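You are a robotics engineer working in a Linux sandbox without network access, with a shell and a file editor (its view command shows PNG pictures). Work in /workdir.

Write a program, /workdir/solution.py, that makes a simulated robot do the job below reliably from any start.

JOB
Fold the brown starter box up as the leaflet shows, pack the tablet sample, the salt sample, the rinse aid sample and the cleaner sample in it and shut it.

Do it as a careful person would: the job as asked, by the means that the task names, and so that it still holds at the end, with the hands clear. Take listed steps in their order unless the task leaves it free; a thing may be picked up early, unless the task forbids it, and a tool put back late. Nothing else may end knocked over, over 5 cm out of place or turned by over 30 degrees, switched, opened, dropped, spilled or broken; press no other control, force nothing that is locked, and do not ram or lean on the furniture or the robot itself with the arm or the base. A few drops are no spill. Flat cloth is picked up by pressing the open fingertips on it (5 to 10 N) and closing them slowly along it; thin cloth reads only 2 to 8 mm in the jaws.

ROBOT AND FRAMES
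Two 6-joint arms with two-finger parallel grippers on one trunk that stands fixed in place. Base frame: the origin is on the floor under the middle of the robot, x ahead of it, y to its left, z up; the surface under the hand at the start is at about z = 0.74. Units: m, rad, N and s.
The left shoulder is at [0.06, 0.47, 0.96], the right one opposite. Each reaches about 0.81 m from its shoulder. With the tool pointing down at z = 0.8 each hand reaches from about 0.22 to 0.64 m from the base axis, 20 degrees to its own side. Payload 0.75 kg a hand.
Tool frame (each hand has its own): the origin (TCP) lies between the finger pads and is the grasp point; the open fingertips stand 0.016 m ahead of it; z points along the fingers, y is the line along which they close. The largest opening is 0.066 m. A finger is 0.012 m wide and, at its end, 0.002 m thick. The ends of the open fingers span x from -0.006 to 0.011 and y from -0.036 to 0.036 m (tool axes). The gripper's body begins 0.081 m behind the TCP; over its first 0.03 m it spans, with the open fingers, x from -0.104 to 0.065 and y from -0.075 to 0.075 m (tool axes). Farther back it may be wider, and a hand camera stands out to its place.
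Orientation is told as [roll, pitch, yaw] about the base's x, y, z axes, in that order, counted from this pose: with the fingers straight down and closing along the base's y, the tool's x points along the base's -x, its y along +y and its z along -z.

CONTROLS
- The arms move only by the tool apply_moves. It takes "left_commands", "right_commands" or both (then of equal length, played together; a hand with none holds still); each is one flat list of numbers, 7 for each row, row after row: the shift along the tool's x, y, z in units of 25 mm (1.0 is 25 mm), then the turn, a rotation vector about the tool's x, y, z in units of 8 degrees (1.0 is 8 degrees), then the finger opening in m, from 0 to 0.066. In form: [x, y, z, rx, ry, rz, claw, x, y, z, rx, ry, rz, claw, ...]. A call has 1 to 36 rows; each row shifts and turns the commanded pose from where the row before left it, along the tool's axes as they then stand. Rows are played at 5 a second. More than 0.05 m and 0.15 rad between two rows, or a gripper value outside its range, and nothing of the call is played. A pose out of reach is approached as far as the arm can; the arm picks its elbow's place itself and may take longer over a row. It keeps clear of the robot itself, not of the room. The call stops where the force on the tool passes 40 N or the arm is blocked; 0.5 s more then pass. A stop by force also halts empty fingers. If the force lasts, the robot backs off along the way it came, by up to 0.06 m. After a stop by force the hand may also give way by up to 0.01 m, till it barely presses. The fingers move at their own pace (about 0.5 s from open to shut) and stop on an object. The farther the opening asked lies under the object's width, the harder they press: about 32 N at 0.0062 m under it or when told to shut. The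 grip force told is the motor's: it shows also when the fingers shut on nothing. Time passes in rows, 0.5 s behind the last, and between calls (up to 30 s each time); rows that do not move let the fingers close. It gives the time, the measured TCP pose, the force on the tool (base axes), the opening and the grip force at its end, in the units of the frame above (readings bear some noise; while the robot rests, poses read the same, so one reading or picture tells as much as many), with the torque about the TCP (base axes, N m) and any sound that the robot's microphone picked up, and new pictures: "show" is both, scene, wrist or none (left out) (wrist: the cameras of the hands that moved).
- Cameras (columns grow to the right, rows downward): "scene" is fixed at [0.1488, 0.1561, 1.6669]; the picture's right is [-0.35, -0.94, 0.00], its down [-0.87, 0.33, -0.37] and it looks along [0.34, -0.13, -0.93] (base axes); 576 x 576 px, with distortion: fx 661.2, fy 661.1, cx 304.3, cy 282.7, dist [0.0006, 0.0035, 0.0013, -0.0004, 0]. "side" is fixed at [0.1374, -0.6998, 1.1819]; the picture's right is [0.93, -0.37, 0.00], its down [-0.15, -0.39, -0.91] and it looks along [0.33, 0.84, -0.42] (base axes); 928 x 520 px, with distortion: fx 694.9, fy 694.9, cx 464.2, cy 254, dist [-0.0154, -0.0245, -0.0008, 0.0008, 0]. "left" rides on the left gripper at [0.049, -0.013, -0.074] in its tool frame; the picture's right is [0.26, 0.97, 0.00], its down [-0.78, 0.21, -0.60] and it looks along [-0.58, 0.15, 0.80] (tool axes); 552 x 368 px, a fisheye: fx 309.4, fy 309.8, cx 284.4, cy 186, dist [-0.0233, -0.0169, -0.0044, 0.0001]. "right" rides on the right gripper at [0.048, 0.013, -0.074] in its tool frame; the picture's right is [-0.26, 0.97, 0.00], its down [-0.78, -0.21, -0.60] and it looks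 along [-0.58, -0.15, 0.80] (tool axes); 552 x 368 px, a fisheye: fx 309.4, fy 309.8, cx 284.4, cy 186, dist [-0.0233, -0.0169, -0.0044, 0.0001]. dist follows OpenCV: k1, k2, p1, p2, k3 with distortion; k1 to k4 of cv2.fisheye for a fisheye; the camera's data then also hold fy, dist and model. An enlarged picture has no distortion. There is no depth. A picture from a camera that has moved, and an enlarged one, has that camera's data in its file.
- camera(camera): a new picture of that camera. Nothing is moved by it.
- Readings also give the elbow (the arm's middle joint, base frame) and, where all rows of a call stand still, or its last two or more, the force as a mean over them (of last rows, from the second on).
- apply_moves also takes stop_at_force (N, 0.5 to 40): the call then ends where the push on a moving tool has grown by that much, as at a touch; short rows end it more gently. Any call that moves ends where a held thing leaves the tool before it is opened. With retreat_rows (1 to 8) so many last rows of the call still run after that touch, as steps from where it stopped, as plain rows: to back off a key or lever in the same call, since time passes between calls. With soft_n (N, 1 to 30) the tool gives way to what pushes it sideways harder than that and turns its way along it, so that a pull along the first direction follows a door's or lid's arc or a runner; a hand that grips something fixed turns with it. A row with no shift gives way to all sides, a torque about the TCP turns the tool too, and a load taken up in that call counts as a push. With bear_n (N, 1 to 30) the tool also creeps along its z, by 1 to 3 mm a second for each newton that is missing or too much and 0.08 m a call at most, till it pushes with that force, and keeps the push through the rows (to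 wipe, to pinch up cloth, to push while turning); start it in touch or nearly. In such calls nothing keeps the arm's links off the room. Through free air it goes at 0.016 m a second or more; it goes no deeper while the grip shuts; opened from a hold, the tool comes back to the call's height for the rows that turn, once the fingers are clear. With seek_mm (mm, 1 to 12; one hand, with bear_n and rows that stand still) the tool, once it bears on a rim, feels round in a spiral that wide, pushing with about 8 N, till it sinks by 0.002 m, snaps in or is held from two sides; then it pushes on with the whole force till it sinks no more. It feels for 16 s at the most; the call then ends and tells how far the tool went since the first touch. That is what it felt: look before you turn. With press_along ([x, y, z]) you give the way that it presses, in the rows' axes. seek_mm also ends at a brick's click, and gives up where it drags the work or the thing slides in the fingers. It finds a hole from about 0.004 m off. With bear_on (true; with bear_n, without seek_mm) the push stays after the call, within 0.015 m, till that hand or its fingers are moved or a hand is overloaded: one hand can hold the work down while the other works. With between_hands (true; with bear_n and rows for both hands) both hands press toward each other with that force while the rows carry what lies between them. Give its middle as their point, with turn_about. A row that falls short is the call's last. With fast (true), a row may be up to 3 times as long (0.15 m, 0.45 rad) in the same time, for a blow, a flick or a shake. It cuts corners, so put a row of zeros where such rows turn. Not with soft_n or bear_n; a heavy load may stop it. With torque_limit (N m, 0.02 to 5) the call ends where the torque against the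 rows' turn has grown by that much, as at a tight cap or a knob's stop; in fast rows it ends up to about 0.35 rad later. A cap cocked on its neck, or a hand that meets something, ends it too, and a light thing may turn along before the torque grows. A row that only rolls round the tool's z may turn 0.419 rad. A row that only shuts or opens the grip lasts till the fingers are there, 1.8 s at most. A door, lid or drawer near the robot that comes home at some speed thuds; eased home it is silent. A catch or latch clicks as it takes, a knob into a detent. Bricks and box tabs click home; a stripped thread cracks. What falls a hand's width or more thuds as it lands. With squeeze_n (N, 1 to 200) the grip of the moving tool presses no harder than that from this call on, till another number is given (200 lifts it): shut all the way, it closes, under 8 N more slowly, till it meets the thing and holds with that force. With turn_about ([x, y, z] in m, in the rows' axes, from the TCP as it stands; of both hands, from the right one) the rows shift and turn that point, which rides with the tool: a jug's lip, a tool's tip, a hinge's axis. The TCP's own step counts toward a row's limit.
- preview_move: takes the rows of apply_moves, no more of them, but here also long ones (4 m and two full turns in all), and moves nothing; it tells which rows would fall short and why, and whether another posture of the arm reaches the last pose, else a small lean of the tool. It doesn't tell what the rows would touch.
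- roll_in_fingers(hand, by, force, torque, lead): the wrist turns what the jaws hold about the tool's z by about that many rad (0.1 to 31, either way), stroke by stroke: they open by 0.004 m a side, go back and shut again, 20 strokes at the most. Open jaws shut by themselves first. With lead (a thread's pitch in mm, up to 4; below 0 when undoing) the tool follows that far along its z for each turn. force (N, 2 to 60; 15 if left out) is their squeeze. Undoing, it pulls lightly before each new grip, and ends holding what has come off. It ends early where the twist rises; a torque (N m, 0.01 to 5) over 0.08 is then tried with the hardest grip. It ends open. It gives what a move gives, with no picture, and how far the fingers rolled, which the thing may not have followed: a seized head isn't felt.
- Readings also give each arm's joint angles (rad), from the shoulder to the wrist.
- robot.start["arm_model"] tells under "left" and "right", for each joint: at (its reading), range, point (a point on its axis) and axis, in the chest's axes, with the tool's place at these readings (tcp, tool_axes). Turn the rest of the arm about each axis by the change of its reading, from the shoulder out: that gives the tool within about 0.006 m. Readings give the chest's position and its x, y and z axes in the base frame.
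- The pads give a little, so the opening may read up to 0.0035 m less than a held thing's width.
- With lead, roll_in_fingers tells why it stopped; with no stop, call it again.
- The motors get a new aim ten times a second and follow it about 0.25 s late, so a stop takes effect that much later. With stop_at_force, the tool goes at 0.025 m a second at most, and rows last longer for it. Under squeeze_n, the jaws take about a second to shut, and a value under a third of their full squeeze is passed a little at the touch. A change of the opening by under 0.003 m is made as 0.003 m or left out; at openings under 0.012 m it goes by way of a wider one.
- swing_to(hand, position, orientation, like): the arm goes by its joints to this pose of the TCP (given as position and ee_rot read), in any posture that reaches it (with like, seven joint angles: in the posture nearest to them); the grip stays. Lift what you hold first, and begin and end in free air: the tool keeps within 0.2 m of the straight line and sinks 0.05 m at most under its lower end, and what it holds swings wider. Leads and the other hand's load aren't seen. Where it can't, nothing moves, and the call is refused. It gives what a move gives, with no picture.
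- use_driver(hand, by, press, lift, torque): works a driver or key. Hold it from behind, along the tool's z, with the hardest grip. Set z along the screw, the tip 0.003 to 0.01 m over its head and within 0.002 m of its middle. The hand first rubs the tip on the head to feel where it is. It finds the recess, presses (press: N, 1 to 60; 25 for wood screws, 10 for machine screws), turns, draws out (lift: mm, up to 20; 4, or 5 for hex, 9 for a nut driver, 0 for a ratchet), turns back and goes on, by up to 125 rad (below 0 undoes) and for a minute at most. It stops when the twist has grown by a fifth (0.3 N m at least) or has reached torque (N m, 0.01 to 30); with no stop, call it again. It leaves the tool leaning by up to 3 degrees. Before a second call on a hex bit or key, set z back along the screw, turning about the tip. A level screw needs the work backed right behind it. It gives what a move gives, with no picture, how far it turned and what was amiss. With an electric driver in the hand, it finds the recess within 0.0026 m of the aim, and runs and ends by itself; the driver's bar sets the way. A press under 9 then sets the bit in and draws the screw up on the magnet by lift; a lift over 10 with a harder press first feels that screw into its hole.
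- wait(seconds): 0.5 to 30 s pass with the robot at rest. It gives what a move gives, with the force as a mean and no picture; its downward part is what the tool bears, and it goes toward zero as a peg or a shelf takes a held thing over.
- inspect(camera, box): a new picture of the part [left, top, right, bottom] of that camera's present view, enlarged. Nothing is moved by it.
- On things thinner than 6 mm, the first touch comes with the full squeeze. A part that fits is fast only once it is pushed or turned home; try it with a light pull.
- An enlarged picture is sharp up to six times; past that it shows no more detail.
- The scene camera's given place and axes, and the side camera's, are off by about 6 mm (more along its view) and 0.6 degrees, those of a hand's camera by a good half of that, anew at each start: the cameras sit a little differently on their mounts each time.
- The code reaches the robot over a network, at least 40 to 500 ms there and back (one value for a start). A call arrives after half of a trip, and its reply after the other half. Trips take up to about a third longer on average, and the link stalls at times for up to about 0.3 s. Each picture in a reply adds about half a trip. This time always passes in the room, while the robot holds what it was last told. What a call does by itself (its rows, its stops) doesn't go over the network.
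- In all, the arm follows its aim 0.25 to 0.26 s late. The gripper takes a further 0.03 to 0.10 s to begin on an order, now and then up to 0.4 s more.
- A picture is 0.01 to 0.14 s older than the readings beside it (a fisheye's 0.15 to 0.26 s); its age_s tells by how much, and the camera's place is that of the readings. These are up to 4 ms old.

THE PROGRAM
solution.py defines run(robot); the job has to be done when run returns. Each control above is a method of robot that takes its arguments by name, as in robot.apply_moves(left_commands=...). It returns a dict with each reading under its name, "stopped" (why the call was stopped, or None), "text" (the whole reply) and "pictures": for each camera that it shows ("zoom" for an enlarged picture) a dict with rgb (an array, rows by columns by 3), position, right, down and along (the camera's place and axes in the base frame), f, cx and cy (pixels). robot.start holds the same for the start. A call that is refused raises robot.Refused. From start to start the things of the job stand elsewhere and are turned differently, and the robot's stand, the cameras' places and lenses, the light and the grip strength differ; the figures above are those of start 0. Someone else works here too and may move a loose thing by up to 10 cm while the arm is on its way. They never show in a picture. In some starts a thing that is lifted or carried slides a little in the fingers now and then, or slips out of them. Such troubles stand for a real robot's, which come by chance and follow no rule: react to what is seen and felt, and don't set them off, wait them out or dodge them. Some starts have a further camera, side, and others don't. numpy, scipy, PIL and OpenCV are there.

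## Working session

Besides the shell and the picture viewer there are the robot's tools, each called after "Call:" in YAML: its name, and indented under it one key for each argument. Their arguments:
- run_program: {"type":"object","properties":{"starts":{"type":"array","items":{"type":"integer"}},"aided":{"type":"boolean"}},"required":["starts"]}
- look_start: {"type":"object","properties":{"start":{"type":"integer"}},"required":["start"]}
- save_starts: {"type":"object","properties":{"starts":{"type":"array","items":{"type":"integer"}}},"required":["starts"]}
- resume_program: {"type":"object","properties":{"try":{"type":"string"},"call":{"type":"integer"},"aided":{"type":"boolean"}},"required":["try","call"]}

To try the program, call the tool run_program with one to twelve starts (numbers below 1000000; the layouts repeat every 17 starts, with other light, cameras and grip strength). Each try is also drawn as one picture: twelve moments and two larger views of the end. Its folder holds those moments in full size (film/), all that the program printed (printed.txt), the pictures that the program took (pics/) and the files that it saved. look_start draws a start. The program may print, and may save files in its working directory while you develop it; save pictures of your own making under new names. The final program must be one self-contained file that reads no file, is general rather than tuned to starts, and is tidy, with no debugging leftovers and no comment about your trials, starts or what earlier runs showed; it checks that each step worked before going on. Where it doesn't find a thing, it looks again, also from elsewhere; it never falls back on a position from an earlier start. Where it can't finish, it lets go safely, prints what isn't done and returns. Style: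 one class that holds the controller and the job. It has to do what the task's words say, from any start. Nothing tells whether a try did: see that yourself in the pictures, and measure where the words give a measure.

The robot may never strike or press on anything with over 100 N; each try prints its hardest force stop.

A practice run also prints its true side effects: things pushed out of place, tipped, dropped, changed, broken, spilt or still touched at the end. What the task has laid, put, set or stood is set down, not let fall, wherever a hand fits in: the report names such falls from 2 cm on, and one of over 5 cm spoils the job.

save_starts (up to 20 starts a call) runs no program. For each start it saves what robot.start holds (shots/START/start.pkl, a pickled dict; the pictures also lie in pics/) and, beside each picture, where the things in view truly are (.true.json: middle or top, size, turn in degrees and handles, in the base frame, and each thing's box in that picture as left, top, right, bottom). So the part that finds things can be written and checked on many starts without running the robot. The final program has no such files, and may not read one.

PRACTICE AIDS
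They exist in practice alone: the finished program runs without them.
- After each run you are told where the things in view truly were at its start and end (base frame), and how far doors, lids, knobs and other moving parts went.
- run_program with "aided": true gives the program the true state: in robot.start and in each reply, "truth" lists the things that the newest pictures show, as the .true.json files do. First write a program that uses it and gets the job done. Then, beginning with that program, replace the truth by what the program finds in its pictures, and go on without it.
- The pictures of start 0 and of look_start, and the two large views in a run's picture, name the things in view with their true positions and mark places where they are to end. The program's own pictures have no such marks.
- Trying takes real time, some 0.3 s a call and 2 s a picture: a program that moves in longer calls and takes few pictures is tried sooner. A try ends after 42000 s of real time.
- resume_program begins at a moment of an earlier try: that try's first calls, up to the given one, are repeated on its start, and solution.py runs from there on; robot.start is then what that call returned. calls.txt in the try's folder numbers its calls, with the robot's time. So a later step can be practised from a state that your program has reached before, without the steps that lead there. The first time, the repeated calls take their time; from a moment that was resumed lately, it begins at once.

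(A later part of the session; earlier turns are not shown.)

```bash
cd /workdir && cat src/40_fold.py
```

```text
    # ------------------------------------------------------------------ folding

    def near(self):
        """The sign of the box's x on the side toward the robot."""
        return 1 if np.cos(self.yaw()) < 0 else -1

    def front_hand(self):
        return "left" if self.near() > 0 else "right"

    def lid_hand(self):
        return OTHER[self.front_hand()]

    def angle(self, name):
        return self.estimate[SLOTS[name]][0] / DEG

    def crease(self, name, along):
        """A point on a panel's crease, with the level direction from the panel toward it."""
        _, pivot, axis, _, _ = PANELS[name]
        spot = np.where(np.array(axis) == 0, pivot, along)
        return self.on_box(*spot, CARD / 2), about_z(self.yaw()) @ np.array([-axis[1], axis[0], 0.0]) * -1

    def drag(self, goal, spots):
        """Slide the box to a place (x, y, yaw) with one shut fingertip of each hand."""
        start = self.estimate[SLOTS["box"]].copy()
        change = np.r_[goal[:2] - start[:2], wrap(goal[2] - start[2])]
        press, tools, poses = -UP * 5.0, {}, {hand: [(self.aim[hand], 0.0)] for hand in HANDS}

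        def at(share, spot):
            x, y, yaw = start + change * share
            return np.array([x, y, TABLE]) + about_z(yaw) @ np.array([*spot, CARD + 0.5]) * MM

        for hand, spot in spots.items():
            options, card, arm = [], self.obstacles(), self.arm_points(OTHER[hand], poses[OTHER[hand]][:1])
            for tilt in range(5, 46, 5):
                for roll in range(-90, 91, 45):
                    tool = attitude(self.bearing(hand, at(0.5, spot)), tilt, roll)
                    lacks = self.crowding(hand, self.posture(hand, at(0, spot), tool), 0.0, card, arm)
                    options.append((abs(tilt - 15) / 10 + abs(roll) / 45 + 2 * lacks.sum(), 0,
                                    [(at(share, spot), tool, 0.0, FREE) for share in (0, 1)]))
            _, stops, poses[hand] = self.choose(hand, options)
            point, tools[hand], _, _ = stops[0]
            self.come_down(hand, (point + UP * 0.008, tools[hand], 0.0, FREE))
            self.settle(hand, 1.5 * MM)
            self.play({hand: self.line_track(hand, [(point + UP * 0.002, tools[hand], 0.0, FREE),
                                                    (point, tools[hand], 0.0, press)], 0.003)})
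        # The arms give by some millimetres before the card follows.
        offset = {hand: (self.tip(hand) - at(0, spot)) * [1, 1, 0] + unit(at(1, spot) - at(0, spot))
                  * min(0.008, np.linalg.norm(at(1, spot) - at(0, spot))) for hand, spot in spots.items()}
        count = 2 + int(max(np.linalg.norm(at(1, spot) - at(0, spot)) for spot in spots.values()) / 0.005)
        self.play({hand: [(self.posture(hand, at(share, spot) + offset[hand], tools[hand]), 0.0, press)
                          for share in np.linspace(0, 1, count)[1:]] for hand, spot in spots.items()})
        for _ in range(3):
            miss = {hand: (at(1, spot) + offset[hand] - self.tip(hand)) * [1, 1, 0] for hand, spot in spots.items()}
            if max(np.linalg.norm(value) for value in miss.values()) < 0.003:
                break
            self.play({hand: self.line_track(hand, [(self.tip(hand, 0, self.aim[hand]) + miss[hand], tools[hand], 0.0,
                                                     press)], 0.003) for hand in spots})
        self.play({hand: self.line_track(hand, [(self.tip(hand), tools[hand], 0.0, press)], 0.004) for hand in spots})
        self.estimate[SLOTS["box"]] = start + change
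        for hand in spots:
            self.withdraw(hand)

    def prying_stops(self, hand, hinge, edge, top):
        """The attitudes in which one fingertip can stand on the table at a flat edge and rise with it about a hinge."""
        inward, length, options = unit((hinge - edge) * [1, 1, 0]), np.linalg.norm((hinge - edge)[:2]), []
        for flip in (1, -1):
            for tilt in (22, 16, 10):
                for lean in range(-40, 41, 4):
                    tool = straddling(inward, tilt, lean, flip)
                    foot = np.r_[hinge[:2], TABLE + abs(tool[2] @ [4.8, 0, 0.4]) * MM]
                    options.append((abs(tilt - 16) / 3 + abs(lean) / 12, -flip,
                                    [(foot + self.swept(inward, angle)[0] * length, tool, 0.05, FREE)
                                     for angle in (0, 1, 2, *np.arange(4, top + 1, 2))]))
        return self.rate(hand, options, self.obstacles(self.carried("front")))

    def pry(self, hand, hinge, edge, spots, top, force):
        """Break a crease of the flat card: butt an edge far from it against a fingertip, and lift that by friction."""
        other, inward = OTHER[hand], unit((hinge - edge) * [1, 1, 0])
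        _, finger, stops, poses = self.prying_stops(hand, hinge, edge, top)
        start, tool, width, _ = stops[0]
        poses += [(q + 2 * force * self.tip_jacobian(hand, q).T @ inward / STIFFNESS, width) for q, _ in poses]
        shove = unit((self.hold_down(other, spots, poses, 12, (0.0,)) - start) * [1, 1, 0])
        self.come_down(hand, (start - inward * 0.005 + UP * 0.008, tool, width, FREE), finger)
        self.settle(hand)
        held, press = self.aim[other], self.push[other]

        def both(rows):
            """Each row: the fingertip's place, and its push ahead and up. The holding hand pushes against it."""
            self.play({hand: [(self.posture(hand, point, tool, finger, width), width, shove * ahead + UP * up)
                              for point, ahead, up in rows],
                       other: [(held, 0.0, press - shove * ahead * 0.65) for _, ahead, _ in rows]})

        rows = [(start - inward * 0.004 + UP * height, 0, up) for height, up in ((0.004, 0), (0.001, 0), (0, -2), (0, -5))]
        rows += [(start, force * share, -5) for share in (0.2, 0.4, 0.6, 0.8, 1, 1, 1, 1, 1)]
        both(rows)
        both([(start, force, up) for up in (-4, -3, -2, -1, 0)])
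        arc = [(point, force, force * (0.25 - (point - hinge)[2] / ((hinge - point) @ inward))) for point, _, _, _ in stops[1:]]
        both(arc)
        self.reply = self.robot.wait(seconds=2)
        self.note_step()
        both(arc[::-2][:-3] + [(arc[5][0], force * share, 0) for share in (0.7, 0.4, 0.1, 0)])
        self.withdraw(hand, -inward * 0.012)
        self.withdraw(other)

    def tilt_box(self, name, along, walls, top):
        """Break a flat panel's crease: hold the panel down, take a side wall in the jaws and tilt the box about that crease."""
        hand, plans = self.front_hand(), []
        hinge, inward = self.crease(name, along)
        for wall in walls:
            grip = self.on_panel(wall, 114 if wall.endswith("+") else -114, -15 if name.startswith("side") else 15)
            options = []
            for flip in (1, -1):
                for lean in range(-44, 45, 4):
                    tool = straddling(self.crease(wall, 0)[1], 90 - self.angle(wall), lean, flip)
                    stops = []
                    for angle in np.linspace(0, top, 13):
                        swing = turn(np.cross(inward, UP) * angle * DEG)
                        stops.append((hinge + swing @ (grip - hinge) + UP * angle / top * 0.004, swing @ tool, 0.0, FREE))
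                    options.append((abs(lean) / 12, 0, stops))
            plans.append((*self.rate(hand, options, self.obstacles([wall])), wall))
        _, _, stops, poses, wall = min(plans, key=lambda plan: plan[0])
        spot = self.in_box(hinge - inward * 0.008)[:2]
        self.hold_down(OTHER[hand], [(0, spot)], poses, 12, (0.0,))
        point, tool, _, _ = stops[0]
        self.come_down(hand, (point - tool[:, 2] * 0.035, tool, 0.036, FREE))
        self.settle(hand)
        self.glide(hand, point)
        self.set_width(hand, 0.0, squeeze_n=200)
        self.doubtful = [wall, *self.carried(name)]
        self.trace(hand, stops[2::2], most=1.0)
        self.reply = self.robot.wait(seconds=2)
        self.note_step()
        self.play({hand: self.line_track(hand, stops[-2:4:-1])})
        self.withdraw(OTHER[hand])
        self.play({hand: self.line_track(hand, stops[4::-1])})
        self.set_width(hand, 0.03)
        self.estimate[SLOTS[name]] = 0.6 * (top - 14) * DEG
        self.withdraw(hand, -tool[:, 2] * 0.035)

    @staticmethod
    def swept(inward, angle):
        """Along a panel that is folded by an angle, and the way that it moves on."""
        c, s = np.cos(angle * DEG), np.sin(angle * DEG)
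        return UP * s - inward * c, UP * c + inward * s

    def lifting_stops(self, hinge, inward, edge, tool, width):
        """Stops at which the flat of the outer finger takes a raised edge along till its panel is steep."""
        reach = edge - hinge
        length, first = np.linalg.norm(reach), np.arctan2(reach[2], -reach @ inward) / DEG
        down = unit(tool[:, 2] - np.cross(inward, UP) * (np.cross(inward, UP) @ tool[:, 2]))
        below = min(0.013, (edge[2] - TABLE - 0.002 - abs(tool[2] @ [0.0048, 0, 0.0004])) / -down[2])
        stops = [(edge + down * below - inward * 0.013, tool, width, FREE)]
        for angle in (first, *np.arange(first + 12, 65, 18), max(72, first + 5)):
            outward, forward = self.swept(inward, angle)
            bite = np.interp(angle, (20, 60), (4.5, 1.0))
            stops.append((hinge + outward * length + down * below, tool, width, forward * (angle > first) * 1.5 - outward * bite))
        return stops

    def fold_over(self, hand, name, along, edge, peak, spots, dwell=8.0, width=0.03):
        """Lift a cracked panel by its edge and press it far over, for it to stand up when it has sprung back."""
        hinge, inward = self.crease(name, along)
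        radius, options = np.linalg.norm(edge - hinge) - 0.012, []
        for flip in (1, -1):
            for tilt in (28, 22, 16, 10):
                for lean in range(-40, 41, 4):
                    stops = self.lifting_stops(hinge, inward, edge, straddling(inward, tilt, lean, flip), width)
                    for angle in (*np.arange(95, peak - 5, 22), peak, peak):
                        outward, forward = self.swept(inward, angle)
                        stops.append((hinge + outward * radius - forward * 0.003,
                                      straddling(inward, min(tilt, 15), lean, flip), width, forward * (0.04 + angle / 2000) / radius))
                    options.append(((28 - tilt) / 3 + abs(lean) / 12, -flip, stops))
        finger, stops, poses = self.choose(hand, options, self.obstacles(self.carried(name)))
        self.hold_down(OTHER[hand], spots, poses)
        self.come_down(hand, stops[0], finger)
        self.settle(hand)
        self.doubtful = self.carried(name)
        self.glide(hand, *stops[1], 0.003, finger)
        self.trace(hand, stops[2:], finger, 0.004)
        self.reply = self.robot.wait(seconds=dwell)
        self.estimate[SLOTS[name]] = 0.58 * peak * DEG
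        self.withdraw(hand, UP * 0.025 - inward * 0.02)
        self.withdraw(OTHER[hand])

    def carried(self, name):
        """A panel and all that hang on it."""
        return [name] + [other for child in FOLDS if PANELS[child][0] == name for other in self.carried(child)]

    def on_panel(self, name, x, y):
        shift, axes = self.panel_frames()[name]
        return shift + axes @ [x * MM, y * MM, 0]

    def fold_ear(self, hand, name, spots, peak=135, dwell=4.0):
        """Turn an ear far round into the box. It is pushed low down, lest its side wall give way instead."""
        sign, end = (1 if name.endswith("+") else -1), (-1 if name.startswith("ear") else 1)
        shift, axes = self.panel_frames()[PANELS[name][0]]
        outward, along = about_z(self.yaw()) @ [sign, 0, 0], about_z(self.yaw()) @ [0, end, 0]
        first, options = self.angle(name), []

        def stop(angle, way, flip, width, force):
            c, s = np.cos(angle * DEG), np.sin(angle * DEG)
            forward = axes @ [0, -end * s, c]
            point = shift + axes @ np.array([sign * 100, end * (68 + 44 * c), 44 * s]) * MM - forward * 0.002
            point[2] = TABLE + np.interp(angle, (first, peak), (19, 10)) * MM
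            y = unit(np.cross(way, np.cross(UP, forward))) * flip
            return point, np.stack([np.cross(y, way), y, way], 1), width, forward * force

        for out in (6, 10, 14):
            for lean in (15, 20, 25, 30, 35):
                way = unit(-UP - outward * np.tan(out * DEG) - along * np.tan(lean * DEG))
                for flip in (1, -1):
                    stops = [stop(first - 16, way, flip, 0.04, 0), stop(first, way, flip, 0.025, 0.3)]
                    stops += [stop(angle, way, flip, 0.016, 0.8) for angle in (*np.linspace(first, peak, 7)[1:], peak)]
                    finger = -1 if stops[1][1][:, 1] @ outward < 0 else 1
                    options.append((abs(out - 10) / 3 + abs(lean - 25) / 5, finger, stops))
        finger, stops, poses = self.choose(hand, options, self.obstacles([name, PANELS[name][0]]))
        self.hold_down(OTHER[hand], spots, poses)
        self.doubtful = self.carried(PANELS[name][0])
        self.come_down(hand, stops[0], finger)
        self.trace(hand, stops[1:], finger, most=3.0)
        self.estimate[SLOTS[name]] = 0.58 * peak * DEG
        self.reply = self.robot.wait(seconds=dwell)
        self.glide(hand, *stops[-4][:2], width=0.02, finger=finger)
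        self.withdraw(hand, -stops[-4][1][:, 2] * 0.04)
        self.withdraw(OTHER[hand])

    def hold_wall(self, hand, places, poses):
        """Take a side wall between the jaws and hold it upright, leaning away from the other hand in the given poses."""
        plans, arm = [], self.arm_points(OTHER[hand], poses)
        for name in ("side+", "side-"):
            options = []
            for along in places:
                hinge, inward = self.crease(name, along)
                top = hinge + self.swept(inward, (self.angle(name) + 90) / 2)[0] * 0.045
                for flip in (1, -1):
                    for lean in range(-48, 49, 4):
                        tool = straddling(inward, 0, lean, flip)
                        slant = -tool[1, 2] * SIDE[hand]
                        if slant > 0.3:
                            options.append((abs(slant - 0.55) * 20 + abs(along - places[0]) / 5, 0,
                                            [(point, tool, 0.036, FREE) for point in (top - UP * 0.016, hinge + UP * 0.029)]))
            plans.append(self.rate(hand, options, self.obstacles(self.carried(name)), arm))
        (point, tool, width, _), (upright, _, _, _) = min(plans, key=lambda plan: plan[0])[2]
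        self.come_down(hand, (point + UP * 0.03, tool, width, FREE))
        self.settle(hand)
        self.glide(hand, point)
        self.set_width(hand, 0.0, squeeze_n=200)
        self.glide(hand, upright, step=0.002)
        self.glide(hand, upright, push=-UP * 9)

    def release_wall(self, hand):
        self.play({hand: [(self.aim[hand], 0.0, FREE), (self.aim[hand], 0.03, FREE), (self.aim[hand], 0.03, FREE)]})
        self.withdraw(hand)

    def roll_front(self):
        """Roll the wall top and the inner wall over the ears, and squeeze the tabs into their slots.

        A side wall is held upright: it stops the front wall from leaning in and swinging the ears into the way."""
        hand, inward = self.front_hand(), self.crease("front", 0)[1]
        _, y, z = self.in_box(self.on_panel("inner", 0, -165.5))
        way = [(y - 20, z - 12, 28, 48, 0, 0), (-98, 74, 28, 48, 1, 0), (-78, 77, 28, 48, 1.5, 0), (-62, 78, 28, 48, 2, 0),
               (-49, 72, 28, 52, 2, -1), (-41, 62, 25, 56, 1.5, -2), (-38, 51, 20, 58, 0.5, -2.5), (-39, 43, 15, 58, 0.5, -3),
               (-39, 35, 10, 50, 0, -3), (-39, 27, 3, 39, 0, -3), (-40, 19, -5, 37, 0, -2), (-42, 13, -12, 37, 0, -1)]
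        options = [(abs(lean) / 12, flip,
                    [(self.on_box(0, y, z), straddling(inward, tilt, lean, flip), width * MM, inward * on + UP * up)
                     for y, z, tilt, width, on, up in way]) for flip in (1, -1) for lean in range(-18, 19, 6)]
        finger, stops, poses = self.choose(hand, options, self.obstacles(self.carried("front")))

        def clamping(tilt):
            tool = turn(np.cross(inward, UP) * (tilt + 12) * DEG) @ stops[-1][1]
            along = np.cross(inward, UP)
            return self.on_box(0, -73, 47) + unit(tool[:, 2] - along * (along @ tool[:, 2])) * 0.032, tool

        poses.append((self.posture(hand, *clamping(-28), -finger, 0.012), 0.012))
        self.hold_wall(OTHER[hand], (15, 25), poses)
        self.doubtful = [*self.carried("side+"), *self.carried("side-"), *self.carried("front")]
        self.come_down(hand, stops[0], finger)
        self.play({hand: [(self.aim[hand], stops[0][2], FREE)]}, squeeze_n=200)
        clicks = self.clicks
        self.trace(hand, stops[1:], finger)
        for tilt, order in ((-12, 0.03), (-12, 0.025), (-12, 0), (-16, 0), (-20, 0), (-24, 0), (-28, 0), (-12, 0), (0, 0),
                            (-12, 0), (-20, 0), (-28, 0)):
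            goal = self.posture(hand, *clamping(tilt), -finger, max(order, self.reply[hand + "_width"]))
            self.play({hand: [(q, order, FREE) for q in np.linspace(self.aim[hand], goal, 4)[[1, 2, 3, 3]]]})
            self.note_clamp(hand, tilt)
            if self.clicks >= clicks + 2:
                break
        self.set_width(hand, 0.035)
        self.glide(hand, self.on_box(0, -68, 30), clamping(0)[1])
        for name in ("side+", "side-", "ear+", "ear-", *self.carried("front")):
            self.estimate[SLOTS[name]] = 90 * DEG
        self.withdraw(hand)
        self.release_wall(OTHER[hand])

    def note_clamp(self, hand, tilt):
        pass

    # ------------------------------------------------------------------ the lid

    def raise_back(self, top):
        """Lift the lid by a wing, which turns between the pads, till the back wall's crease has given way."""
        hand, options, kept = self.lid_hand(), [], self.estimate.copy()
        for name, sign in (("wing+", 1), ("wing-", -1)):
            path, self.estimate = [], kept.copy()
            for angle in np.linspace(self.angle("back"), top, 8):
                self.estimate[SLOTS["back"]], self.estimate[SLOTS["lid"]] = angle * DEG, 0.2 * angle * DEG
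                axes = self.panel_frames()[name][1]
                path.append((self.on_panel(name, sign * 103, 170), axes[:, 0] * -sign, axes[:, 1], axes[:, 2], angle))
            for flip in (1, -1):
                for slip in (0.8, 0.9, 1.0):
                    stops = []
                    for point, root, along, normal, angle in path:
                        lean = (10 + slip * angle) * DEG
                        way = root * np.cos(lean) - along * np.sin(lean)
                        stops.append((point, np.stack([np.cross(normal * flip, way), normal * flip, way], 1), 0.0, along * 1.0))
                    options.append((abs(slip - 0.8) * 10, 0, stops))
        self.estimate = kept
        _, stops, poses = self.choose(hand, options)
        self.hold_wall(OTHER[hand], (-18, -28), poses)
        self.doubtful = ["rear+", "rear-", *self.carried("back")]
        point, tool, _, _ = stops[0]
        self.come_down(hand, (point - tool[:, 2] * 0.03, tool, 0.04, FREE))
        self.settle(hand)
        self.glide(hand, point)
        self.set_width(hand, 0.0, squeeze_n=8)
        self.trace(hand, stops[1:], most=2.0)
        self.reply = self.robot.wait(seconds=4)
        self.trace(hand, [(point, tool, width, FREE) for point, tool, width, _ in stops[-2:-4:-1]], most=1.0)
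        self.set_width(hand, 0.04)
        self.withdraw(hand, -stops[-3][1][:, 2] * 0.04)
        self.estimate[SLOTS["back"]] = 0.5 * top * DEG
        self.release_wall(OTHER[hand])

    def on_lid(self, angle, radius, height):
        """A point (mm) beside the lid, when the back wall is upright and the lid folded by an angle; and the way it shuts."""
        hinge, inward = self.crease("back", 0)
        outward, forward = self.swept(inward, 90 + angle)
        return hinge + UP * 0.045 + (outward * radius - forward * height) * MM, forward

    def lowering_stops(self):
        """One finger pushes the back wall up and the lid far over; the other finger ends behind the back wall."""
        hinge, inward = self.crease("back", 0)
        reach = self.on_panel("lid", 0, 249.5) - hinge
        first = np.arctan2(reach[2], -reach @ inward) / DEG
        options = []
        for flip in (1, -1):
            for lean in range(-24, 25, 6):
                tool = straddling(inward, 48, lean, flip)
                ramp = (inward * np.sin(20 * DEG) - UP * np.cos(20 * DEG)) * 0.028 - inward * 0.003
                stops = [(hinge + reach + ramp - inward * back, tool, 0.02, FREE) for back in (0.025, 0.005)]
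                for angle in np.linspace(first, 66, 4)[1:]:
                    outward, forward = self.swept(inward, angle)
                    stops.append((hinge + outward * 0.177 + ramp, tool, 0.02, forward * 0.4 - outward * 0.5))
                outward, forward = self.swept(inward, 82)
                stops.append((hinge + outward * 0.14 - forward * 0.003, tool, 0.03, forward * 0.5))
                for angle, radius in ((10, 82), (22, 64), (35, 54), (47, 48), (57, 48), (64, 48), (64, 48)):
                    point, forward = self.on_lid(angle, radius, 2.5)
                    stops.append((point, straddling(inward, 44, lean, flip), 0.057, forward * 70 / radius))
                options.append((abs(lean) / 8, flip, stops))
        return self.choose(self.lid_hand(), options)

    def tucking_stops(self, arm):
        """From the top of the front wall round the flap; then one finger on the lid and one bending the flap in."""
        inward = self.crease("front", 0)[1]
        round_flap = [(-67, 48, 55, 0), (-72, 54, 55, 0), (-100, 62, 50, 0), (-95, 125, 35, 0), (-40, 150, 15, 40)]
        tuck = [(48, 25, 66, 0), (62, 25, 66, 0), (67, 25, 66, 0), (67, 32, 50, 0.6), (67, 40, 38, 1.4), (72, 40, 38, 1.4),
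                (77.5, 40, 38, 1.4), (78.5, 28, 46, 0), (80, 15, 60, 0), (85, 12, 62, 0), (90, 10, 62, 0)]
        options = []
        for flip in (1, -1):
            for lean in range(-24, 25, 6):
                stops = [(self.on_box(0, y, z), straddling(inward, tilt, lean, flip), width * MM, FREE)
                         for y, z, tilt, width in round_flap]
                for angle, tilt, width, squeeze in tuck:
                    point, forward = self.on_lid(angle, 98, 2)
                    stops.append((point, straddling(inward, tilt - 90 + max(angle, 67), lean, flip), width * MM,
                                  forward * 0.6 * (angle > 62) + inward * squeeze))
                options.append((abs(lean) / 6, flip, stops))
        return self.choose(self.front_hand(), options, None, arm)

    def shut_lid(self):
        """Fold the lid down, tuck the springy flap in behind the front wall, and press the lid home."""
        front, rear, inward = self.front_hand(), self.lid_hand(), self.crease("front", 0)[1]
        pusher, lowering, poses = self.lowering_stops()
        finger, stops, _ = self.tucking_stops(self.arm_points(rear, poses[-1:]))
        point, tool, _, _ = stops[0]
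        self.come_down(front, (point + UP * 0.008, tool, 0.0, FREE))
        self.settle(front)
        self.play({front: self.line_track(front, [(point + UP * 0.001, tool, 0.0, FREE), (point, tool, 0.0, -UP * 2),
                                                  (point, tool, 0.0, -UP * 5)], 0.003)})
        self.doubtful = ["rear+", "rear-", *self.carried("back")]
        self.come_down(rear, lowering[0], pusher)
        self.trace(rear, lowering[1:], pusher, most=2.0)
        self.play({front: self.line_track(front, stops[:2], 0.002, finger)})
        self.note_step()
        self.play({front: self.line_track(front, stops[2:6], 0.012, finger)})
        self.settle(front)
        self.note_step()
        self.note_lid()
        self.trace(front, stops[6:], finger, 0.004, most=2.5)
        self.estimate[SLOTS["back"]] = self.estimate[SLOTS["lid"]] = self.estimate[SLOTS["flap"]] = 90 * DEG
        self.reply = self.robot.wait(seconds=8)
        self.withdraw(rear, UP * 0.01 + inward * 0.015)
        self.withdraw(front)

    def note_step(self):
        pass

    def note_lid(self):
        pass
```

```bash
cd /workdir && cat src/35_things.py src/50_pack.py src/60_job.py
```

```text
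    # ------------------------------------------------------------------ the samples and whatever else stands about

    @staticmethod
    def tints(view):
        """The log of red and of blue over green, counted from the grey of the room, and the brightness."""
        colour = cv2.GaussianBlur(np.asarray(view["rgb"], np.float32), (0, 0), 0.8) + 4
        tint, bright = np.log(colour[..., ::2] / colour[..., 1:2]), colour.mean(-1)
        grey = (bright > 45) & (bright < 220) & (np.linalg.norm(tint - [0.02, -0.08], axis=-1) < 0.16)
        return (tint - np.median(np.vstack([tint[grey], [(0.02, -0.08)] * 500]), 0)).astype(np.float32), bright

    def on_level(self, view, pixel, height):
        """The point at a height above the table that a pixel shows."""
        eye, axes = self.camera_pose(view)
        ray = np.array([0.0, 0.0, 1.0])
        for _ in range(25):
            ray = unit(ray + np.r_[(pixel - self.lens(view, ray)) / view["f"] * 0.8, 0] * ray[2])
        ray = axes @ ray
        return eye + ray * (TABLE + height - eye[2]) / min(ray[2], -0.05)

    def floor_at(self, point):
        x, y, _ = self.in_box(np.r_[point[:2], TABLE])
        return CARD * MM * (abs(x) < 91 and -71 < y < 250)

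    def block(self, place, size):
        """The corners of a sample at a place (x, y, yaw)."""
        return np.r_[place[:2], TABLE + self.floor_at(place)] + (CORNERS * size * MM) @ about_z(place[2]).T

    def fit_block(self, view, votes, middle, size):
        """The place at which a block's outline takes in the most votes, and how well it then covers them."""
        def outline(place):
            mask = np.zeros(votes.shape, np.uint8)
            pixels = np.clip(self.project(view, self.block(place, size)), -2000, 2000)
            return cv2.fillConvexPoly(mask, cv2.convexHull(np.round(pixels * 16).astype(np.int32)), 1, shift=4)

        def loss(place):
            return -cv2.mean(votes, outline(place))[0]

        place = min((np.r_[middle[:2], yaw] for yaw in np.arange(0, 180, 15) * DEG), key=loss)
        for step in (4, 1.5):
            simplex = place + np.vstack([np.zeros(3), np.diag([MM, MM, 2 * DEG]) * step])
            place = minimize(loss, place, method="Nelder-Mead", options=dict(initial_simplex=simplex, maxfev=60)).x
        inside = outline(place) > 0
        around = cv2.distanceTransform((~inside).astype(np.uint8), cv2.DIST_L2, 3) < 0.35 * np.sqrt(inside.sum())
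        return place, (votes[inside] > 0).sum() / max(1, (inside | around & (votes > 0)).sum())

    def blobs_of(self, view, colour):
        """Patches of a tint, at several depths of it: the middle, the area, how pale it is and each pixel's vote for it."""
        tint, bright = self.tints(view)
        along = tint @ unit(colour) / np.linalg.norm(colour)
        across = np.abs(tint @ (unit(colour)[::-1] * [1, -1])) / np.linalg.norm(colour)
        hidden = self.hidden_by_arms(view) > 0
        for depth in (0.4, 0.52, 0.7):
            blobs = ((along > depth) & (across < 0.3 * along + 0.05) & (bright > 18) & ~hidden).astype(np.uint8)
            blobs = cv2.morphologyEx(blobs, cv2.MORPH_CLOSE, np.ones((3, 3), np.uint8))
            blobs = cv2.morphologyEx(blobs, cv2.MORPH_OPEN, np.ones((3, 3), np.uint8))
            _, labels, stats, middles = cv2.connectedComponentsWithStats(blobs)
            for label in np.flatnonzero(stats[1:, cv2.CC_STAT_AREA] > 60) + 1:
                hull = cv2.convexHull(cv2.findNonZero((labels == label).astype(np.uint8)))
                filled = cv2.fillConvexPoly(np.zeros_like(blobs), hull, 1) > 0
                lettering = filled & (bright > np.median(bright[labels == label]))
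                votes = np.where(hidden, 0, np.where((blobs > 0) | lettering, 1, np.where(filled, -0.3, -1)))
                pale = max(0, 0.8 - np.percentile(along[labels == label], 70))
                yield middles[label], filled.sum(), pale, votes.astype(np.float32)

    def spot_sample(self, view, name, near=None, within=0.03):
        """The best match in a view for a sample that lies flat or on its side: (quality, place, size)."""
        (length, width, height), colour, _ = SAMPLES[name]
        best = (0.0, None, None)
        for pixel, area, pale, votes in self.blobs_of(view, colour):
            middle = self.on_level(view, pixel, 0.012)
            outline = self.project(view, self.block(middle, (length, width, height))).astype(np.float32)
            if (0.3 < area / (cv2.contourArea(cv2.convexHull(outline)) + 1) < 2.2 and 0.2 < middle[0] < 0.85
                    and abs(middle[1]) < 0.5 and (near is None or np.linalg.norm(middle[:2] - near[:2]) < within)):
                for size, doubt in (((length, width, height), pale), ((length, height, width), pale + 0.08)):
                    if best[0] < 0.93 - doubt:
                        place, quality = self.fit_block(view, votes, middle, size)
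                        best = max(best, (quality - doubt, place, size), key=lambda match: match[0])
        return best

    def map_clutter(self, view):
        """Points on all coloured or black things on the table, but for the box and the samples."""
        tint, bright = self.tints(view)
        area = dict(height=0.012, cell=0.004, x_range=(0.27, 0.76), y_range=(-0.46, 0.46))
        colour, inside, x, y = self.table_map(view, np.linalg.norm(tint, axis=-1), **area)
        bright = self.table_map(view, bright, **area)[0]
        known = self.hidden_by_arms(view).astype(np.uint8)
        shapes = [shift + np.c_[PANELS[name][3], np.zeros(len(PANELS[name][3]))] * MM @ axes.T
                  for name, (shift, axes) in self.panel_frames().items()]
        for shape in shapes + [self.block(place, size) for place, size in self.samples.values()]:
            cv2.fillConvexPoly(known, cv2.convexHull(self.project(view, shape).round().astype(np.int32)), 1)
        inside &= self.table_map(view, cv2.dilate(known, np.ones((9, 9), np.uint8)), **area)[0] == 0
        things = inside & ((colour > 0.2) | (bright < 0.4 * np.median(bright[inside & (np.abs(y) < 0.25)])))
        things = cv2.morphologyEx(things.astype(np.uint8), cv2.MORPH_OPEN, np.ones((3, 3), np.uint8))
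        rim = (things > cv2.erode(things, np.ones((3, 3), np.uint8))) & (x > 0.305)
        self.clutter = np.vstack([np.c_[x[rim], y[rim], np.full(rim.sum(), TABLE + z)] for z in (0.015, 0.04)])

    # ------------------------------------------------------------------ packing

    def obstacles(self, skip=()):
        """Points on the card, on the samples and on all else that stands about, but for the named."""
        points = [self.card_points(skip), self.clutter]
        for name, (place, size) in self.samples.items():
            if name not in skip:
                corners = self.block(place, size)[1::2]
                points += [np.linspace(a, b, 8) for a in corners for b in corners]
        return np.vstack(points)

    def find_sample(self, name):
        """Look for a sample where it was last, then all over the table, from above and with the hands' cameras."""
        last = np.r_[self.samples[name][0][:2], TABLE] if name in self.samples else None

        def views():
            if last is not None:
                yield self.look("scene", last, 0.34)
                yield from self.glance(self.nearer_hand(last), last)
            yield self.look("scene")
            for y in (0.15, -0.15, 0.0, 0.3, -0.3):
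                for x in (0.6, 0.42):
                    yield from self.glance("left" if y >= 0 else "right", np.array([x, y, TABLE]))

        best = (0.65, None, None)
        for view in views():
            quality, place, size = self.spot_sample(view, name)
            if quality > 0:
                expected = last is not None and np.linalg.norm(place[:2] - last[:2]) < 0.015
                best = max(best, (quality + 0.06 * expected - 0.1 * (place[0] > 0.76), place, size), key=lambda match: match[0])
            if best[0] > 0.84:
                break
        self.samples.pop(name, None)
        if best[1] is not None:
            self.samples[name] = best[1:]

    @staticmethod
    def nearer_hand(point):
        return min(HANDS, key=lambda hand: np.linalg.norm(point - SHOULDER[hand]))

    def glance(self, hand, point, distance=0.29, veer=0):
        """A view of a point from a hand's camera, above all that stands up; in a list, which is empty if it fails."""
        top = self.card_points()[:, 2].max(initial=TABLE + 0.05) + 0.045
        for tilt in range(20, 61, 5):
            tool = attitude(self.bearing(hand, point) + veer, tilt)
            sight = tool @ [-np.sin(17 * DEG), 0, np.cos(17 * DEG)]
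            tip = point - sight * distance + tool @ (FINGERTIP - self.mount[hand][0])
            q = self.posture(hand, tip - sight * max(0, top - tip[2]) / -sight[2], tool)
            if self.in_range(q) and q[2] > 0.65:
                break
        try:
            self.set_width(hand, OPEN)
            self.swing(hand, q)
            self.reply = self.robot.wait(seconds=0.5)
            view = self.look(hand)
            self.park(hand)
        except (Setback, self.robot.Refused):
            self.back_off()
            return []
        return [view]

    def is_packed(self, name):
        """Whether a sample was last seen on the box's floor, clear of where the wings and the flap come down."""
        if name not in self.samples:
            return False
        corners = np.array([self.in_box(corner) for corner in self.block(*self.samples[name])])
        return bool(np.all(np.abs(corners[:, :2] - [0, 1]) < [79, 58]))

    def carrying_stops(self, name, hand):
        """Ways to take a sample by its long sides and lay it in its berth; the hand leans along it to reach farther."""
        (place, size), (x, y, bearing) = self.samples[name], SAMPLES[name][2]
        start, end = np.r_[place[:2], TABLE + self.floor_at(place)], self.on_box(x, y, CARD)
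        grip, options = size[1] * MM, []
        gap = min(grip + 0.024, OPEN) if self.floor_at(place) == 0 else grip + 0.012
        for heading in np.arange(-2, 3) * 180 + place[2] / DEG:
            for last in np.arange(-3, 4) * 180 + self.yaw() / DEG + bearing:
                if abs(heading - self.bearing(hand, start)) > 135 or abs(last - self.bearing(hand, end)) > 135:
                    continue
                for tilt in range(-10, 36, 5):
                    for lean in (-10, -5, 0, 5, 10):
                        for ease in {0, lean}:
                            rise = UP * (0.004 + abs(np.sin(lean * DEG)) * grip / 2)
                            first, final = attitude(heading, tilt) @ about_x(lean * DEG), attitude(last, tilt) @ about_x(ease * DEG)
                            options.append((abs(tilt - 5) / 5 + abs(lean) / 2 + abs(ease) / 4 + abs(last - heading) / 60, 0,
                                            [(start + rise, first, gap, FREE), (end + rise, final, grip + 0.01, FREE)]))
        return self.rate(hand, options, self.obstacles([name]))

    def pull_sample(self, name, hand):
        """Draw a sample nearer with two fingertips on its top, turning it to point toward the shoulder."""
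        place, size = self.samples[name]
        top = np.r_[place[:2], TABLE + (size[2] + 2) * MM]
        bearing, others = self.bearing(hand, top), cKDTree(np.vstack([self.obstacles([name]), self.footprint()])[:, :2])
        swing = np.clip(wrap(2 * (bearing * DEG - place[2])) / 2 / DEG, -50, 50)
        options = []
        for veer in range(-45, 46, 15):
            way = about_z((bearing + veer) * DEG)[:, 0]
            for length in (0.015, 0.03, 0.045, 0.06, 0.075):
                lack = max(0, 0.048 - others.query(np.linspace(top - way * 0.01, top - way * length, 5)[:, :2])[0].min())
                far = max(0, np.linalg.norm((top - way * length - SHOULDER[hand])[:2]) - 0.61)
                for tilt in (25, 35, 45):
                    across = abs(np.sin((bearing - swing / 2) * DEG - place[2]))
                    width = min((size[1] - 12) / max(np.sqrt(1 - across ** 2), 0.1), (size[0] - 14) / max(across, 0.1)) * MM
                    options.append((lack * 3000 + far * 300 + tilt / 10, 0,
                                    [(top - way * length * share, attitude(bearing + swing * (share - 0.5), tilt), width, FREE)
                                     for share in (0, 1)]))
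        _, ((point, tool, width, _), (goal, turned, _, _)), _ = self.choose(hand, options, self.obstacles([name]))
        self.come_down(hand, (point + UP * 0.01, tool, width, FREE))
        self.settle(hand, 1.5 * MM)
        self.play({hand: self.line_track(hand, [(point + UP * 0.002, tool, width, FREE), (point, tool, width, -UP * 3),
                                                (goal, turned, width, -UP * 3)], 0.003)})
        self.withdraw(hand)

    def footprint(self):
        return np.vstack([shift + self.grids[name] @ axes.T for name, (shift, axes) in self.panel_frames().items()])

    def holds(self, hand, size):
        return -5 * MM < self.reply[hand + "_width"] - size[1] * MM < 6 * MM

    def pack(self, name):
        """Lay a sample in its berth, or bring it within better reach."""
        plans = {hand: self.carrying_stops(name, hand) for hand in HANDS}
        hand = min(HANDS, key=lambda hand: plans[hand][0])
        place, size = self.samples[name]
        if plans[hand][0] > 22 and self.floor_at(place) == 0:
            return self.pull_sample(name, self.nearer_hand(np.r_[place[:2], TABLE]))
        (point, tool, gap, _), (end, final, loose, _) = plans[hand][2]
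        self.come_down(hand, (point + UP * 0.012 - tool[:, 2] * 0.035, tool, gap, FREE))
        self.settle(hand, 1.5 * MM)
        self.reply = self.robot.wait(seconds=0.5)
        quality, seen, _ = self.spot_sample(self.look(hand), name, place)
        self.note_seen(name, quality, seen)
        if quality < 0.6 or np.linalg.norm(seen[:2] - place[:2]) > 0.015 or abs(wrap(2 * (seen[2] - place[2]))) > 24 * DEG:
            raise Setback(f"the {name} sample is no longer where it was")
        # What the hand's camera sees otherwise than the scene's holds for the berth too, if that is close by.
        shift = np.r_[seen[:2] - place[:2], 0]
        point, end = point + shift, end + shift * (np.linalg.norm(end - point) < 0.03)
        self.play({hand: self.line_track(hand, [(point + UP * 0.02, tool, gap, FREE), (point, tool, gap, FREE)], 0.006)})
        self.settle(hand, 1.5 * MM, 2)
        self.set_width(hand, 0.0, squeeze_n=7)
        self.reply = self.robot.wait(seconds=0.5)
        if not self.holds(hand, size):
            raise Setback(f"the {name} sample was missed")
        inside = np.clip(self.in_box(point)[:2], (-140, -120), (140, 290))
        outside = self.on_box(*inside, 0) * [1, 1, 0] + UP * point[2]
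        way = [(point + UP * 0.026, tool), (outside + UP * 0.026, tool), (outside + UP * 0.054, tool), (end + UP * 0.051, final)]
        self.play({hand: self.line_track(hand, [(spot, axes, 0.0, FREE) for spot, axes in way], 0.012)}, True)
        self.glide(hand, end + UP * 0.025, step=0.008, carrying=True)
        self.settle(hand, 2 * MM, 2)
        self.play({hand: self.line_track(hand, [(end + UP * 0.003, final, 0.0, FREE), (end, final, 0.0, -UP * 1.5)], 0.004)})
        self.set_width(hand, loose)
        self.samples[name] = np.r_[end[:2], np.arctan2(final[1, 1], final[0, 1]) + np.pi / 2], size
        self.withdraw(hand, -final[:, 2] * 0.02)

    def note_seen(self, name, quality, seen):
        pass

    # ------------------------------------------------------------------ the job

    def check(self):
        """See from above and from both hands where the box lies now and how its doubtful panels stand."""
        card = self.footprint()
        middle = (card.min(0) + card.max(0)) / 2
        views = [self.look("scene", middle, 2 * np.linalg.norm(card - middle, axis=1).max() + 0.06)]
        frames = self.panel_frames()
        centres = [frames[name][0] + frames[name][1] @ self.grids[name].mean(0) for name in self.doubtful]
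        for hand in HANDS if centres else ():
            views += self.glance(hand, (np.mean(centres, 0) + self.on_box(0, 0, 0) * 0.4) / 1.4)
        self.fit_box(views, self.doubtful)
        self.doubtful = []

    def fit_box(self, views, names):
        pass

    def attempt(self, what):
        """How often something has been tried before; it counts as tried once more."""
        self.tries[what] += 1
        return self.tries[what] - 1

    def persist(self, what, done, act, *details, moves=14):
        """Make one move after another, with a look after each, till the step is seen to be done."""
        for _ in range(moves):
            if done():
                return
            try:
                act(*details)
            except (Setback, self.robot.Refused) as setback:
                print(f"{what}: {setback}")
                self.back_off()
            self.check()
        if not done():
            raise Unfinished(what)

    def bring(self, x, y, front_room, lid_room):
        """Slide the box square to the robot and near x, y (y toward its front), keeping some room beyond both ends.

        Tells whether it had to be moved."""
        side, place = self.near(), self.estimate[SLOTS["box"]]
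        beside = side * self.clutter[np.abs(self.clutter[:, 0] - x) < 0.14, 1]
        low, high = beside[beside < -0.1].max(initial=-1) + lid_room, beside[beside > 0.1].min(initial=1) - front_room
        low, high = min(low, (low + high) / 2), max(high, (low + high) / 2)
        goal = np.array([x, side * np.clip(y, low, high), np.pi * (side > 0)])
        if (abs(place[0] - x) < 0.012 and abs(place[1] - goal[1]) < 0.025 and abs(wrap(place[2] - goal[2])) < 5 * DEG
                and low - 0.01 < side * place[1] < high + 0.01):
            return False
        self.drag(goal, {self.front_hand(): (0, -90 if self.angle("front") < 5 else 10), self.lid_hand(): (0, 175)})
        return True

    def pry_side(self, name):
        """Break the first side's crease by lifting the opposite side's edge, with the hand that reaches it best."""
        sign, plans = (1 if name.endswith("+") else -1), []
        for hand, end in ((self.front_hand(), -1), (self.lid_hand(), 1)):
            hinge, edge = self.on_box(sign * 91.5, end * 45, 0), self.on_box(-sign * 136.5, end * 45, 0)
            spots = [(beside / 4, (sign * 99, end * (45 - beside))) for beside in (0, 15, 30)]
            plans.append((self.prying_stops(hand, hinge, edge, 38)[0], hand, hinge, edge, spots))
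        self.doubtful = self.carried("side+") + self.carried("side-")
        self.pry(*min(plans, key=lambda plan: plan[0])[1:], 38, (3.8, 4.5, 3.2)[self.attempt(("pry", name)) % 3])
        self.estimate[SLOTS[name]] = 13 * DEG

    def raise_side(self, name, x):
        sign, opposite = (1, "side-") if name.endswith("+") else (-1, "side+")
        first = self.angle(name) < 9 and self.angle(opposite) < 60
        if self.bring(0.385 if first else x, 0.035, 0.22, 0.3):
            return
        if self.angle(name) < 9:
            return self.pry_side(name) if first else self.tilt_box(name, 35, [opposite], 38)
        spots = [(abs(y + 10) / 8 + abs(x - 30) / 30, (-sign * x, y)) for x in (0, 25) for y in (-20, 0, 20, 40)]
        self.fold_over(self.front_hand(), name, -35, self.on_panel(name, sign * 136.5, -35),
                       min(160 + 6 * self.attempt(("fold", name)), 175), spots)

    def turn_ear(self, name, x):
        hand, end = (self.front_hand(), -1) if name.startswith("ear") else (self.lid_hand(), 1)
        if not self.bring(x, 0.01, 0.22, 0.3):
            spots = [(abs(y) / 20 + abs(x) / 30, (x, -end * y)) for x in (-25, 0, 25) for y in (0, 20, 40)]
            self.fold_ear(hand, name, spots, min(135 + 8 * self.attempt(("fold", name)), 155))

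    def close_front(self):
        hand = self.front_hand()
        if self.angle("front") < 30 and self.bring(0.395, 0.01, 0.22, 0.3):
            return
        if self.on_panel("inner", 0, -165.5)[2] < TABLE + 0.0095:
            self.doubtful = self.carried("front")
            self.pry(hand, self.on_box(0, -71.5, 0), self.on_box(0, -165.5, 0),
                     [(abs(y - 10) / 8, (0, y)) for y in range(0, 41, 10)], 34, (6, 7, 5)[self.attempt(("pry", "front")) % 3])
            self.estimate[SLOTS["front"]] = 8 * DEG
        elif self.angle("front") < 30:
            self.fold_over(hand, "front", 0, self.on_panel("inner", 0, -165.5), 100,
                           [(abs(y + 10) / 8, (0, y)) for y in range(-10, 31, 10)], 4)
        else:
            self.roll_front()

    def raise_wing(self, name, x):
        sign, hand = (1 if name.endswith("+") else -1), self.lid_hand()
        if self.bring(x, 0.07, 0.095, 0.335):
            return
        if self.angle(name) < 9:
            return self.tilt_box(name, 190, ["side-" if sign > 0 else "side+"], 42)
        spots = [(abs(x - 20) / 10 + abs(y - 170) / 15, (-sign * x, y)) for x in (-20, 0, 25, 50) for y in range(130, 176, 15)]
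        self.fold_over(hand, name, 196, self.on_panel(name, sign * 124.5, 196),
                       min(163 + 8 * self.attempt(("fold", name)), 180), spots)

    def raise_flap(self):
        """The flap is left short of square: its spring against the front wall is what holds the lid shut."""
        hand = self.lid_hand()
        if self.bring(0.385, 0.055, 0.095, 0.335):
            return
        if self.angle("flap") < 9:
            return self.tilt_box("flap", 0, ["side+", "side-"], 40)
        spots = [(abs(x) / 10 + abs(y - 180) / 15, (x, y)) for x in (-25, 0, 25) for y in range(130, 176, 15)]
        self.fold_over(hand, "flap", 0, self.on_panel("flap", 0, 286), 115 + 8 * self.attempt(("fold", "flap")), spots, 4)

    def pack_sample(self, name):
        try:
            if name in self.samples:
                self.pack(name)
        except (Setback, self.robot.Refused) as setback:
            print(f"packing the {name} sample: {setback}")
            self.back_off()
        self.find_sample(name)

    def close_lid(self):
        if self.angle("back") < 22:
            self.raise_back(70)
        else:
            self.shut_lid()

    def survey_table(self):
        for name in SAMPLES:
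            self.find_sample(name)
        self.map_clutter(self.look("scene"))

    def fold_tray(self):
        near, far = ("+", "-")[::self.near()]
        for name, x in (("side" + near, 0.42), ("side" + far, 0.355)):
            self.persist("raising the side walls", lambda: self.angle(name) > 85, self.raise_side, name, x)
        for name, x in (("ear" + far, 0.355), ("rear" + far, 0.355), ("ear" + near, 0.395), ("rear" + near, 0.395)):
            self.persist("turning the ears in", lambda: self.angle(name) > 62, self.turn_ear, name, x)
        self.persist("rolling the front wall over",
                     lambda: self.angle("front") > 80 and self.angle("top") + self.angle("inner") > 170, self.close_front)

    def fold_lid(self):
        near, far = ("+", "-")[::self.near()]
        for name, x in (("wing" + near, 0.4), ("wing" + far, 0.365)):
            self.persist("raising the lid's wings", lambda: self.angle(name) > 89, self.raise_wing, name, x)
        self.persist("raising the lid's flap", lambda: self.angle("flap") > 50, self.raise_flap)

    def fill(self):
        self.survey_table()
        for name in list(SAMPLES) * 2:
            self.find_sample(name)
            self.persist(f"packing the {name} sample", lambda: self.is_packed(name), self.pack_sample, name)

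    def shut(self):
        self.persist("shutting the lid", lambda: self.angle("back") + self.angle("lid") > 172, self.close_lid, moves=5)

    def work(self):
        self.calibrate()
        self.survey_table()
        self.fold_tray()
        self.fold_lid()
        self.fill()
        self.shut()
```

```bash
cd /workdir && cat exp/lib_a.py exp/all.py exp/a.py dev/mk.py dev/off.py dev/ck.py
```

```text
class Base(Dev):
    verbose=0; only=None; cracks=False; aided=True
    def __init__(s,*a): super().__init__(*a); s.sidecam=getattr(s,'sidecam',None); s.notes=[]; s.checks=[]; s.ops=getattr(s,'ops',0)
    def note_choice(s,hand,cost,finger,stops,poses,lacks):
        if s.verbose: log('  choice',hand,'cost %.0f'%cost,'lacks',lacks.round(0),'at',s.in_box(stops[0][0]).round(0),'z',(stops[0][1][:,2]@about_z(s.yaw())).round(2),'q',np.degrees(poses[0][0]).round(0))
        if (cost>15 or lacks.sum()>4) and cost<90: s.notes.append('%s%.0f%s'%(hand[0],cost,lacks.round().astype(int).tolist() if lacks.sum()>1 else ''))
    def peek(s,P=None,size=.2):
        s.look('scene',s.on_box(0,0,0) if P is None else P,size); f=s.robot.fresh
        return {k:round(x['now']) for k,x in f.items() if 'now' in x and abs(x['now'])>1.5 and (s.only is None or k in s.only)}
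    def trace(s,hand,stops,finger=0,step=.005,most=5.0,extra=FREE):
        for st in stops:
            extra=super().trace(hand,[st],finger,step,most,extra)
            if s.verbose>2: s.side(st[0],.2)
            if s.verbose: log('    ',s.in_box(st[0]).round(0),'lag',((st[0]-s.tip(hand,finger))@about_z(s.yaw())/MM).round(0),'x',(extra@about_z(s.yaw())).round(1),'w%.0f'%(s.reply[hand+'_width']*1e3),'F',np.round(s.reply[hand+'_contact_force']).astype(int),'q',np.degrees(s.aim[hand]).round().astype(int),s.peek(st[0]) if s.verbose>1 else '')
        if s.aided and s.doubtful: s.notes.append('held '+' '.join('%s%d'%kv for kv in s.peek(stops[-1][0]).items() if kv[0] in s.doubtful))
        return extra
    def note_step(s):
        if s.aided: s.notes.append('top '+' '.join('%s%d'%kv for kv in s.peek(None,.5).items() if abs(kv[1]-s.angle(kv[0]))>2.5))
    def note_clamp(s,h,t): s.notes.append('%d:%.0f'%(t,s.reply[h+'_width']*1e3))
    def note_seen(s,n,q,p): s.notes.append('seen %.2f %s'%(q,None if p is None else ((p-s.samples[n][0])*[1e3,1e3,57]).round().astype(int).tolist()))
    def fit_box(s,views,names):
        before=s.estimate.copy(); s.robot.look_near(s); s.adopt()
        s.checks.append(dict(views=[i for i,v in enumerate(s.views) if any(v['rgb'] is w['rgb'] for w in views)],names=list(names),before=before,truth=s.estimate.copy(),fresh=set(s.robot.recent),op=s.op,samples=dict(s.samples)))
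        s.robot.recent=set(); b=s.estimate[SLOTS['box']]; d=(b-before[SLOTS['box']]); d[2]=wrap(d[2])
        log('%2d c%d t%.0f %s'%(s.ops,s.robot.n,s.reply['time'],s.op),'|',' '.join(s.notes),'=>',' '.join('%s%.0f'%(k,s.angle(k)) for k in FOLDS if abs(s.estimate-s.last)[SLOTS[k]]>2*DEG),'@%.0f,%.0f,%.0f'%(b[0]*1e3,b[1]*1e3,b[2]/DEG) if s.op=='drag' or np.abs(d*[1e3,1e3,100]).max()>2.5 else '','d%s'%(d*[1e3,1e3,57]).round().astype(int).tolist() if np.abs(d*[1e3,1e3,100]).max()>2.5 else '')
        s.notes=[]; s.op=''
    def check(s):
        s.robot.recent=set(); super().check(); s.last=s.estimate.copy(); s.checkpoint(str(s.ops)); s.ops+=1
    def calibrate(s):
        super().calibrate(); s.last=s.estimate.copy(); s.op='cal'; s.check()
    def back_off(s): s.notes.append('BACKOFF'); super().back_off()
def _tag(name):
    def f(s,*a,**k):
        s.op=' '.join([name]+[str(x) for x in a if isinstance(x,str) and x not in HANDS]); return getattr(StarterBoxJob,name)(s,*a,**k)
    setattr(Base,name,f)
for _n in('drag','pry','tilt_box','fold_over','fold_ear','roll_front','pack','pull_sample','raise_back','shut_lid'): _tag(_n)
def print(*a):
    if 'stopped' not in a[0]: log('   PRINT',*a)
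class Exp(Base):
    def main(s):
        if not s.ops: s.calibrate(); s.survey_table()
        if s.angle('wing+')<12 and s.angle('wing-')<12: s.fold_tray()
        if s.angle('back')<10: s.fold_lid(); s.fill()
        s.shut(); log('DONE')
class Exp(Base):
    verbose=0; only=('front','top','inner','side+','side-','ear+','ear-')
    def note_clamp(s,h,t):
        s.look('scene',s.on_box(0,-70,30),.25); T=s.robot.T; s.side(s.on_box(0,-70,25),.2)
        log(t,'w%.0f'%(s.reply[h+'_width']*1e3),{k:T[k]['now'] for k in('front','top','inner','side+','side-')},'box',s.in_box(np.array(T['box']['centre'])+np.r_[s.gauge,0]).round(1),T['box']['yaw'],T['box']['tilt'],'tips',s.in_box(s.tip(h,1)).round(0),s.in_box(s.tip(h,-1)).round(0))
    def main(s):
        try: s.close_front()
        except Setback: s.back_off()
        s.check()
"""mk.py exp.py [run_dir checkpoint]: builds solution.py for a practice run"""
import sys,glob,pickle,base64,zlib
src=''.join(open(f).read() for f in sorted(glob.glob('src/[1-8]*.py')))+open('dev/devlib.py').read()+''.join(open(f).read() for f in sorted(glob.glob('exp/lib_*.py')))+open(sys.argv[1]).read()
st='None'
if len(sys.argv)>2:
    d=glob.glob(f'runs/{sys.argv[2]}'+('' if '_' in sys.argv[2] else '*'))[0]; b=open(f'{d}/ck_{sys.argv[3]}.pkl','rb').read(); st=f'__import__("base64").b64decode({base64.b64encode(b)!r})'
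    print('resume',d,'call',pickle.loads(b)['_n'])
src+=f'\ndef run(robot): devrun(robot,Exp,{st})\n'
compile(src,'s','exec'); open('solution.py','w').write(src)
import glob,pickle,sys
OFFLINE=True
exec(''.join(open(f).read() for f in sorted(glob.glob('/workdir/src/[1-8]*.py')))+open('/workdir/dev/devlib.py').read())
class FakeRobot:
    Refused=Exception
    def __init__(s,start): s.start=start
def fresh(start): return Dev(FakeRobot(pickle.load(open(f'/workdir/shots/{start}/start.pkl','rb'))))
def loadrun(run):
    d=glob.glob(f'/workdir/runs/{run}*')[0]; D=pickle.load(open(d+'/views.pkl','rb')); j=fresh(0); j.mount=D['mount']; j.scene_camera=D['scene_camera']; j.estimate=D['estimate']; V=[]
    for v in D['views']:
        w=StarterBoxJob.as_view(j,v['camera'],v); w.update(v); V.append(w)
    return j,V
def grid(ims,cols,out='/workdir/view/a.png',scale=1):
    h=max(i.shape[0] for i in ims); w=max(i.shape[1] for i in ims); M=np.zeros((-(-len(ims)//cols)*h,cols*w,3),np.uint8)
    for k,i in enumerate(ims): M[k//cols*h:k//cols*h+i.shape[0],k%cols*w:k%cols*w+i.shape[1]]=i
    cv2.imwrite(out,cv2.resize(M,None,fx=scale,fy=scale,interpolation=cv2.INTER_AREA))
exec(open('/workdir/dev/off.py').read())
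def log(*a): builtins.print(*a)
class Halt(Exception): pass
class Off(Dev):
    def note_choice(s,hand,cost,finger,stops,poses,lacks):
        if getattr(s,'quiet',0): return
        print('  choice',hand,'cost %.0f'%cost,'lacks',lacks.round(0),'at',s.in_box(stops[0][0]).round(0),'z',(stops[0][1][:,2]@about_z(s.yaw())).round(2))
        for q,w in poses[::2]: print('      q',np.degrees(q).round(0))
    def play(s,*a,**k): raise Halt()
    def swing(s,*a,**k): raise Halt()
def ck(run,n,cls=Off):
    d=glob.glob(f'/workdir/runs/{run}*')[0]
    return cls(FakeRobot({}),open(f'{d}/ck_{n}.pkl','rb').read())
def plan(f,*a):
    try: f(*a)
    except Halt: pass
```

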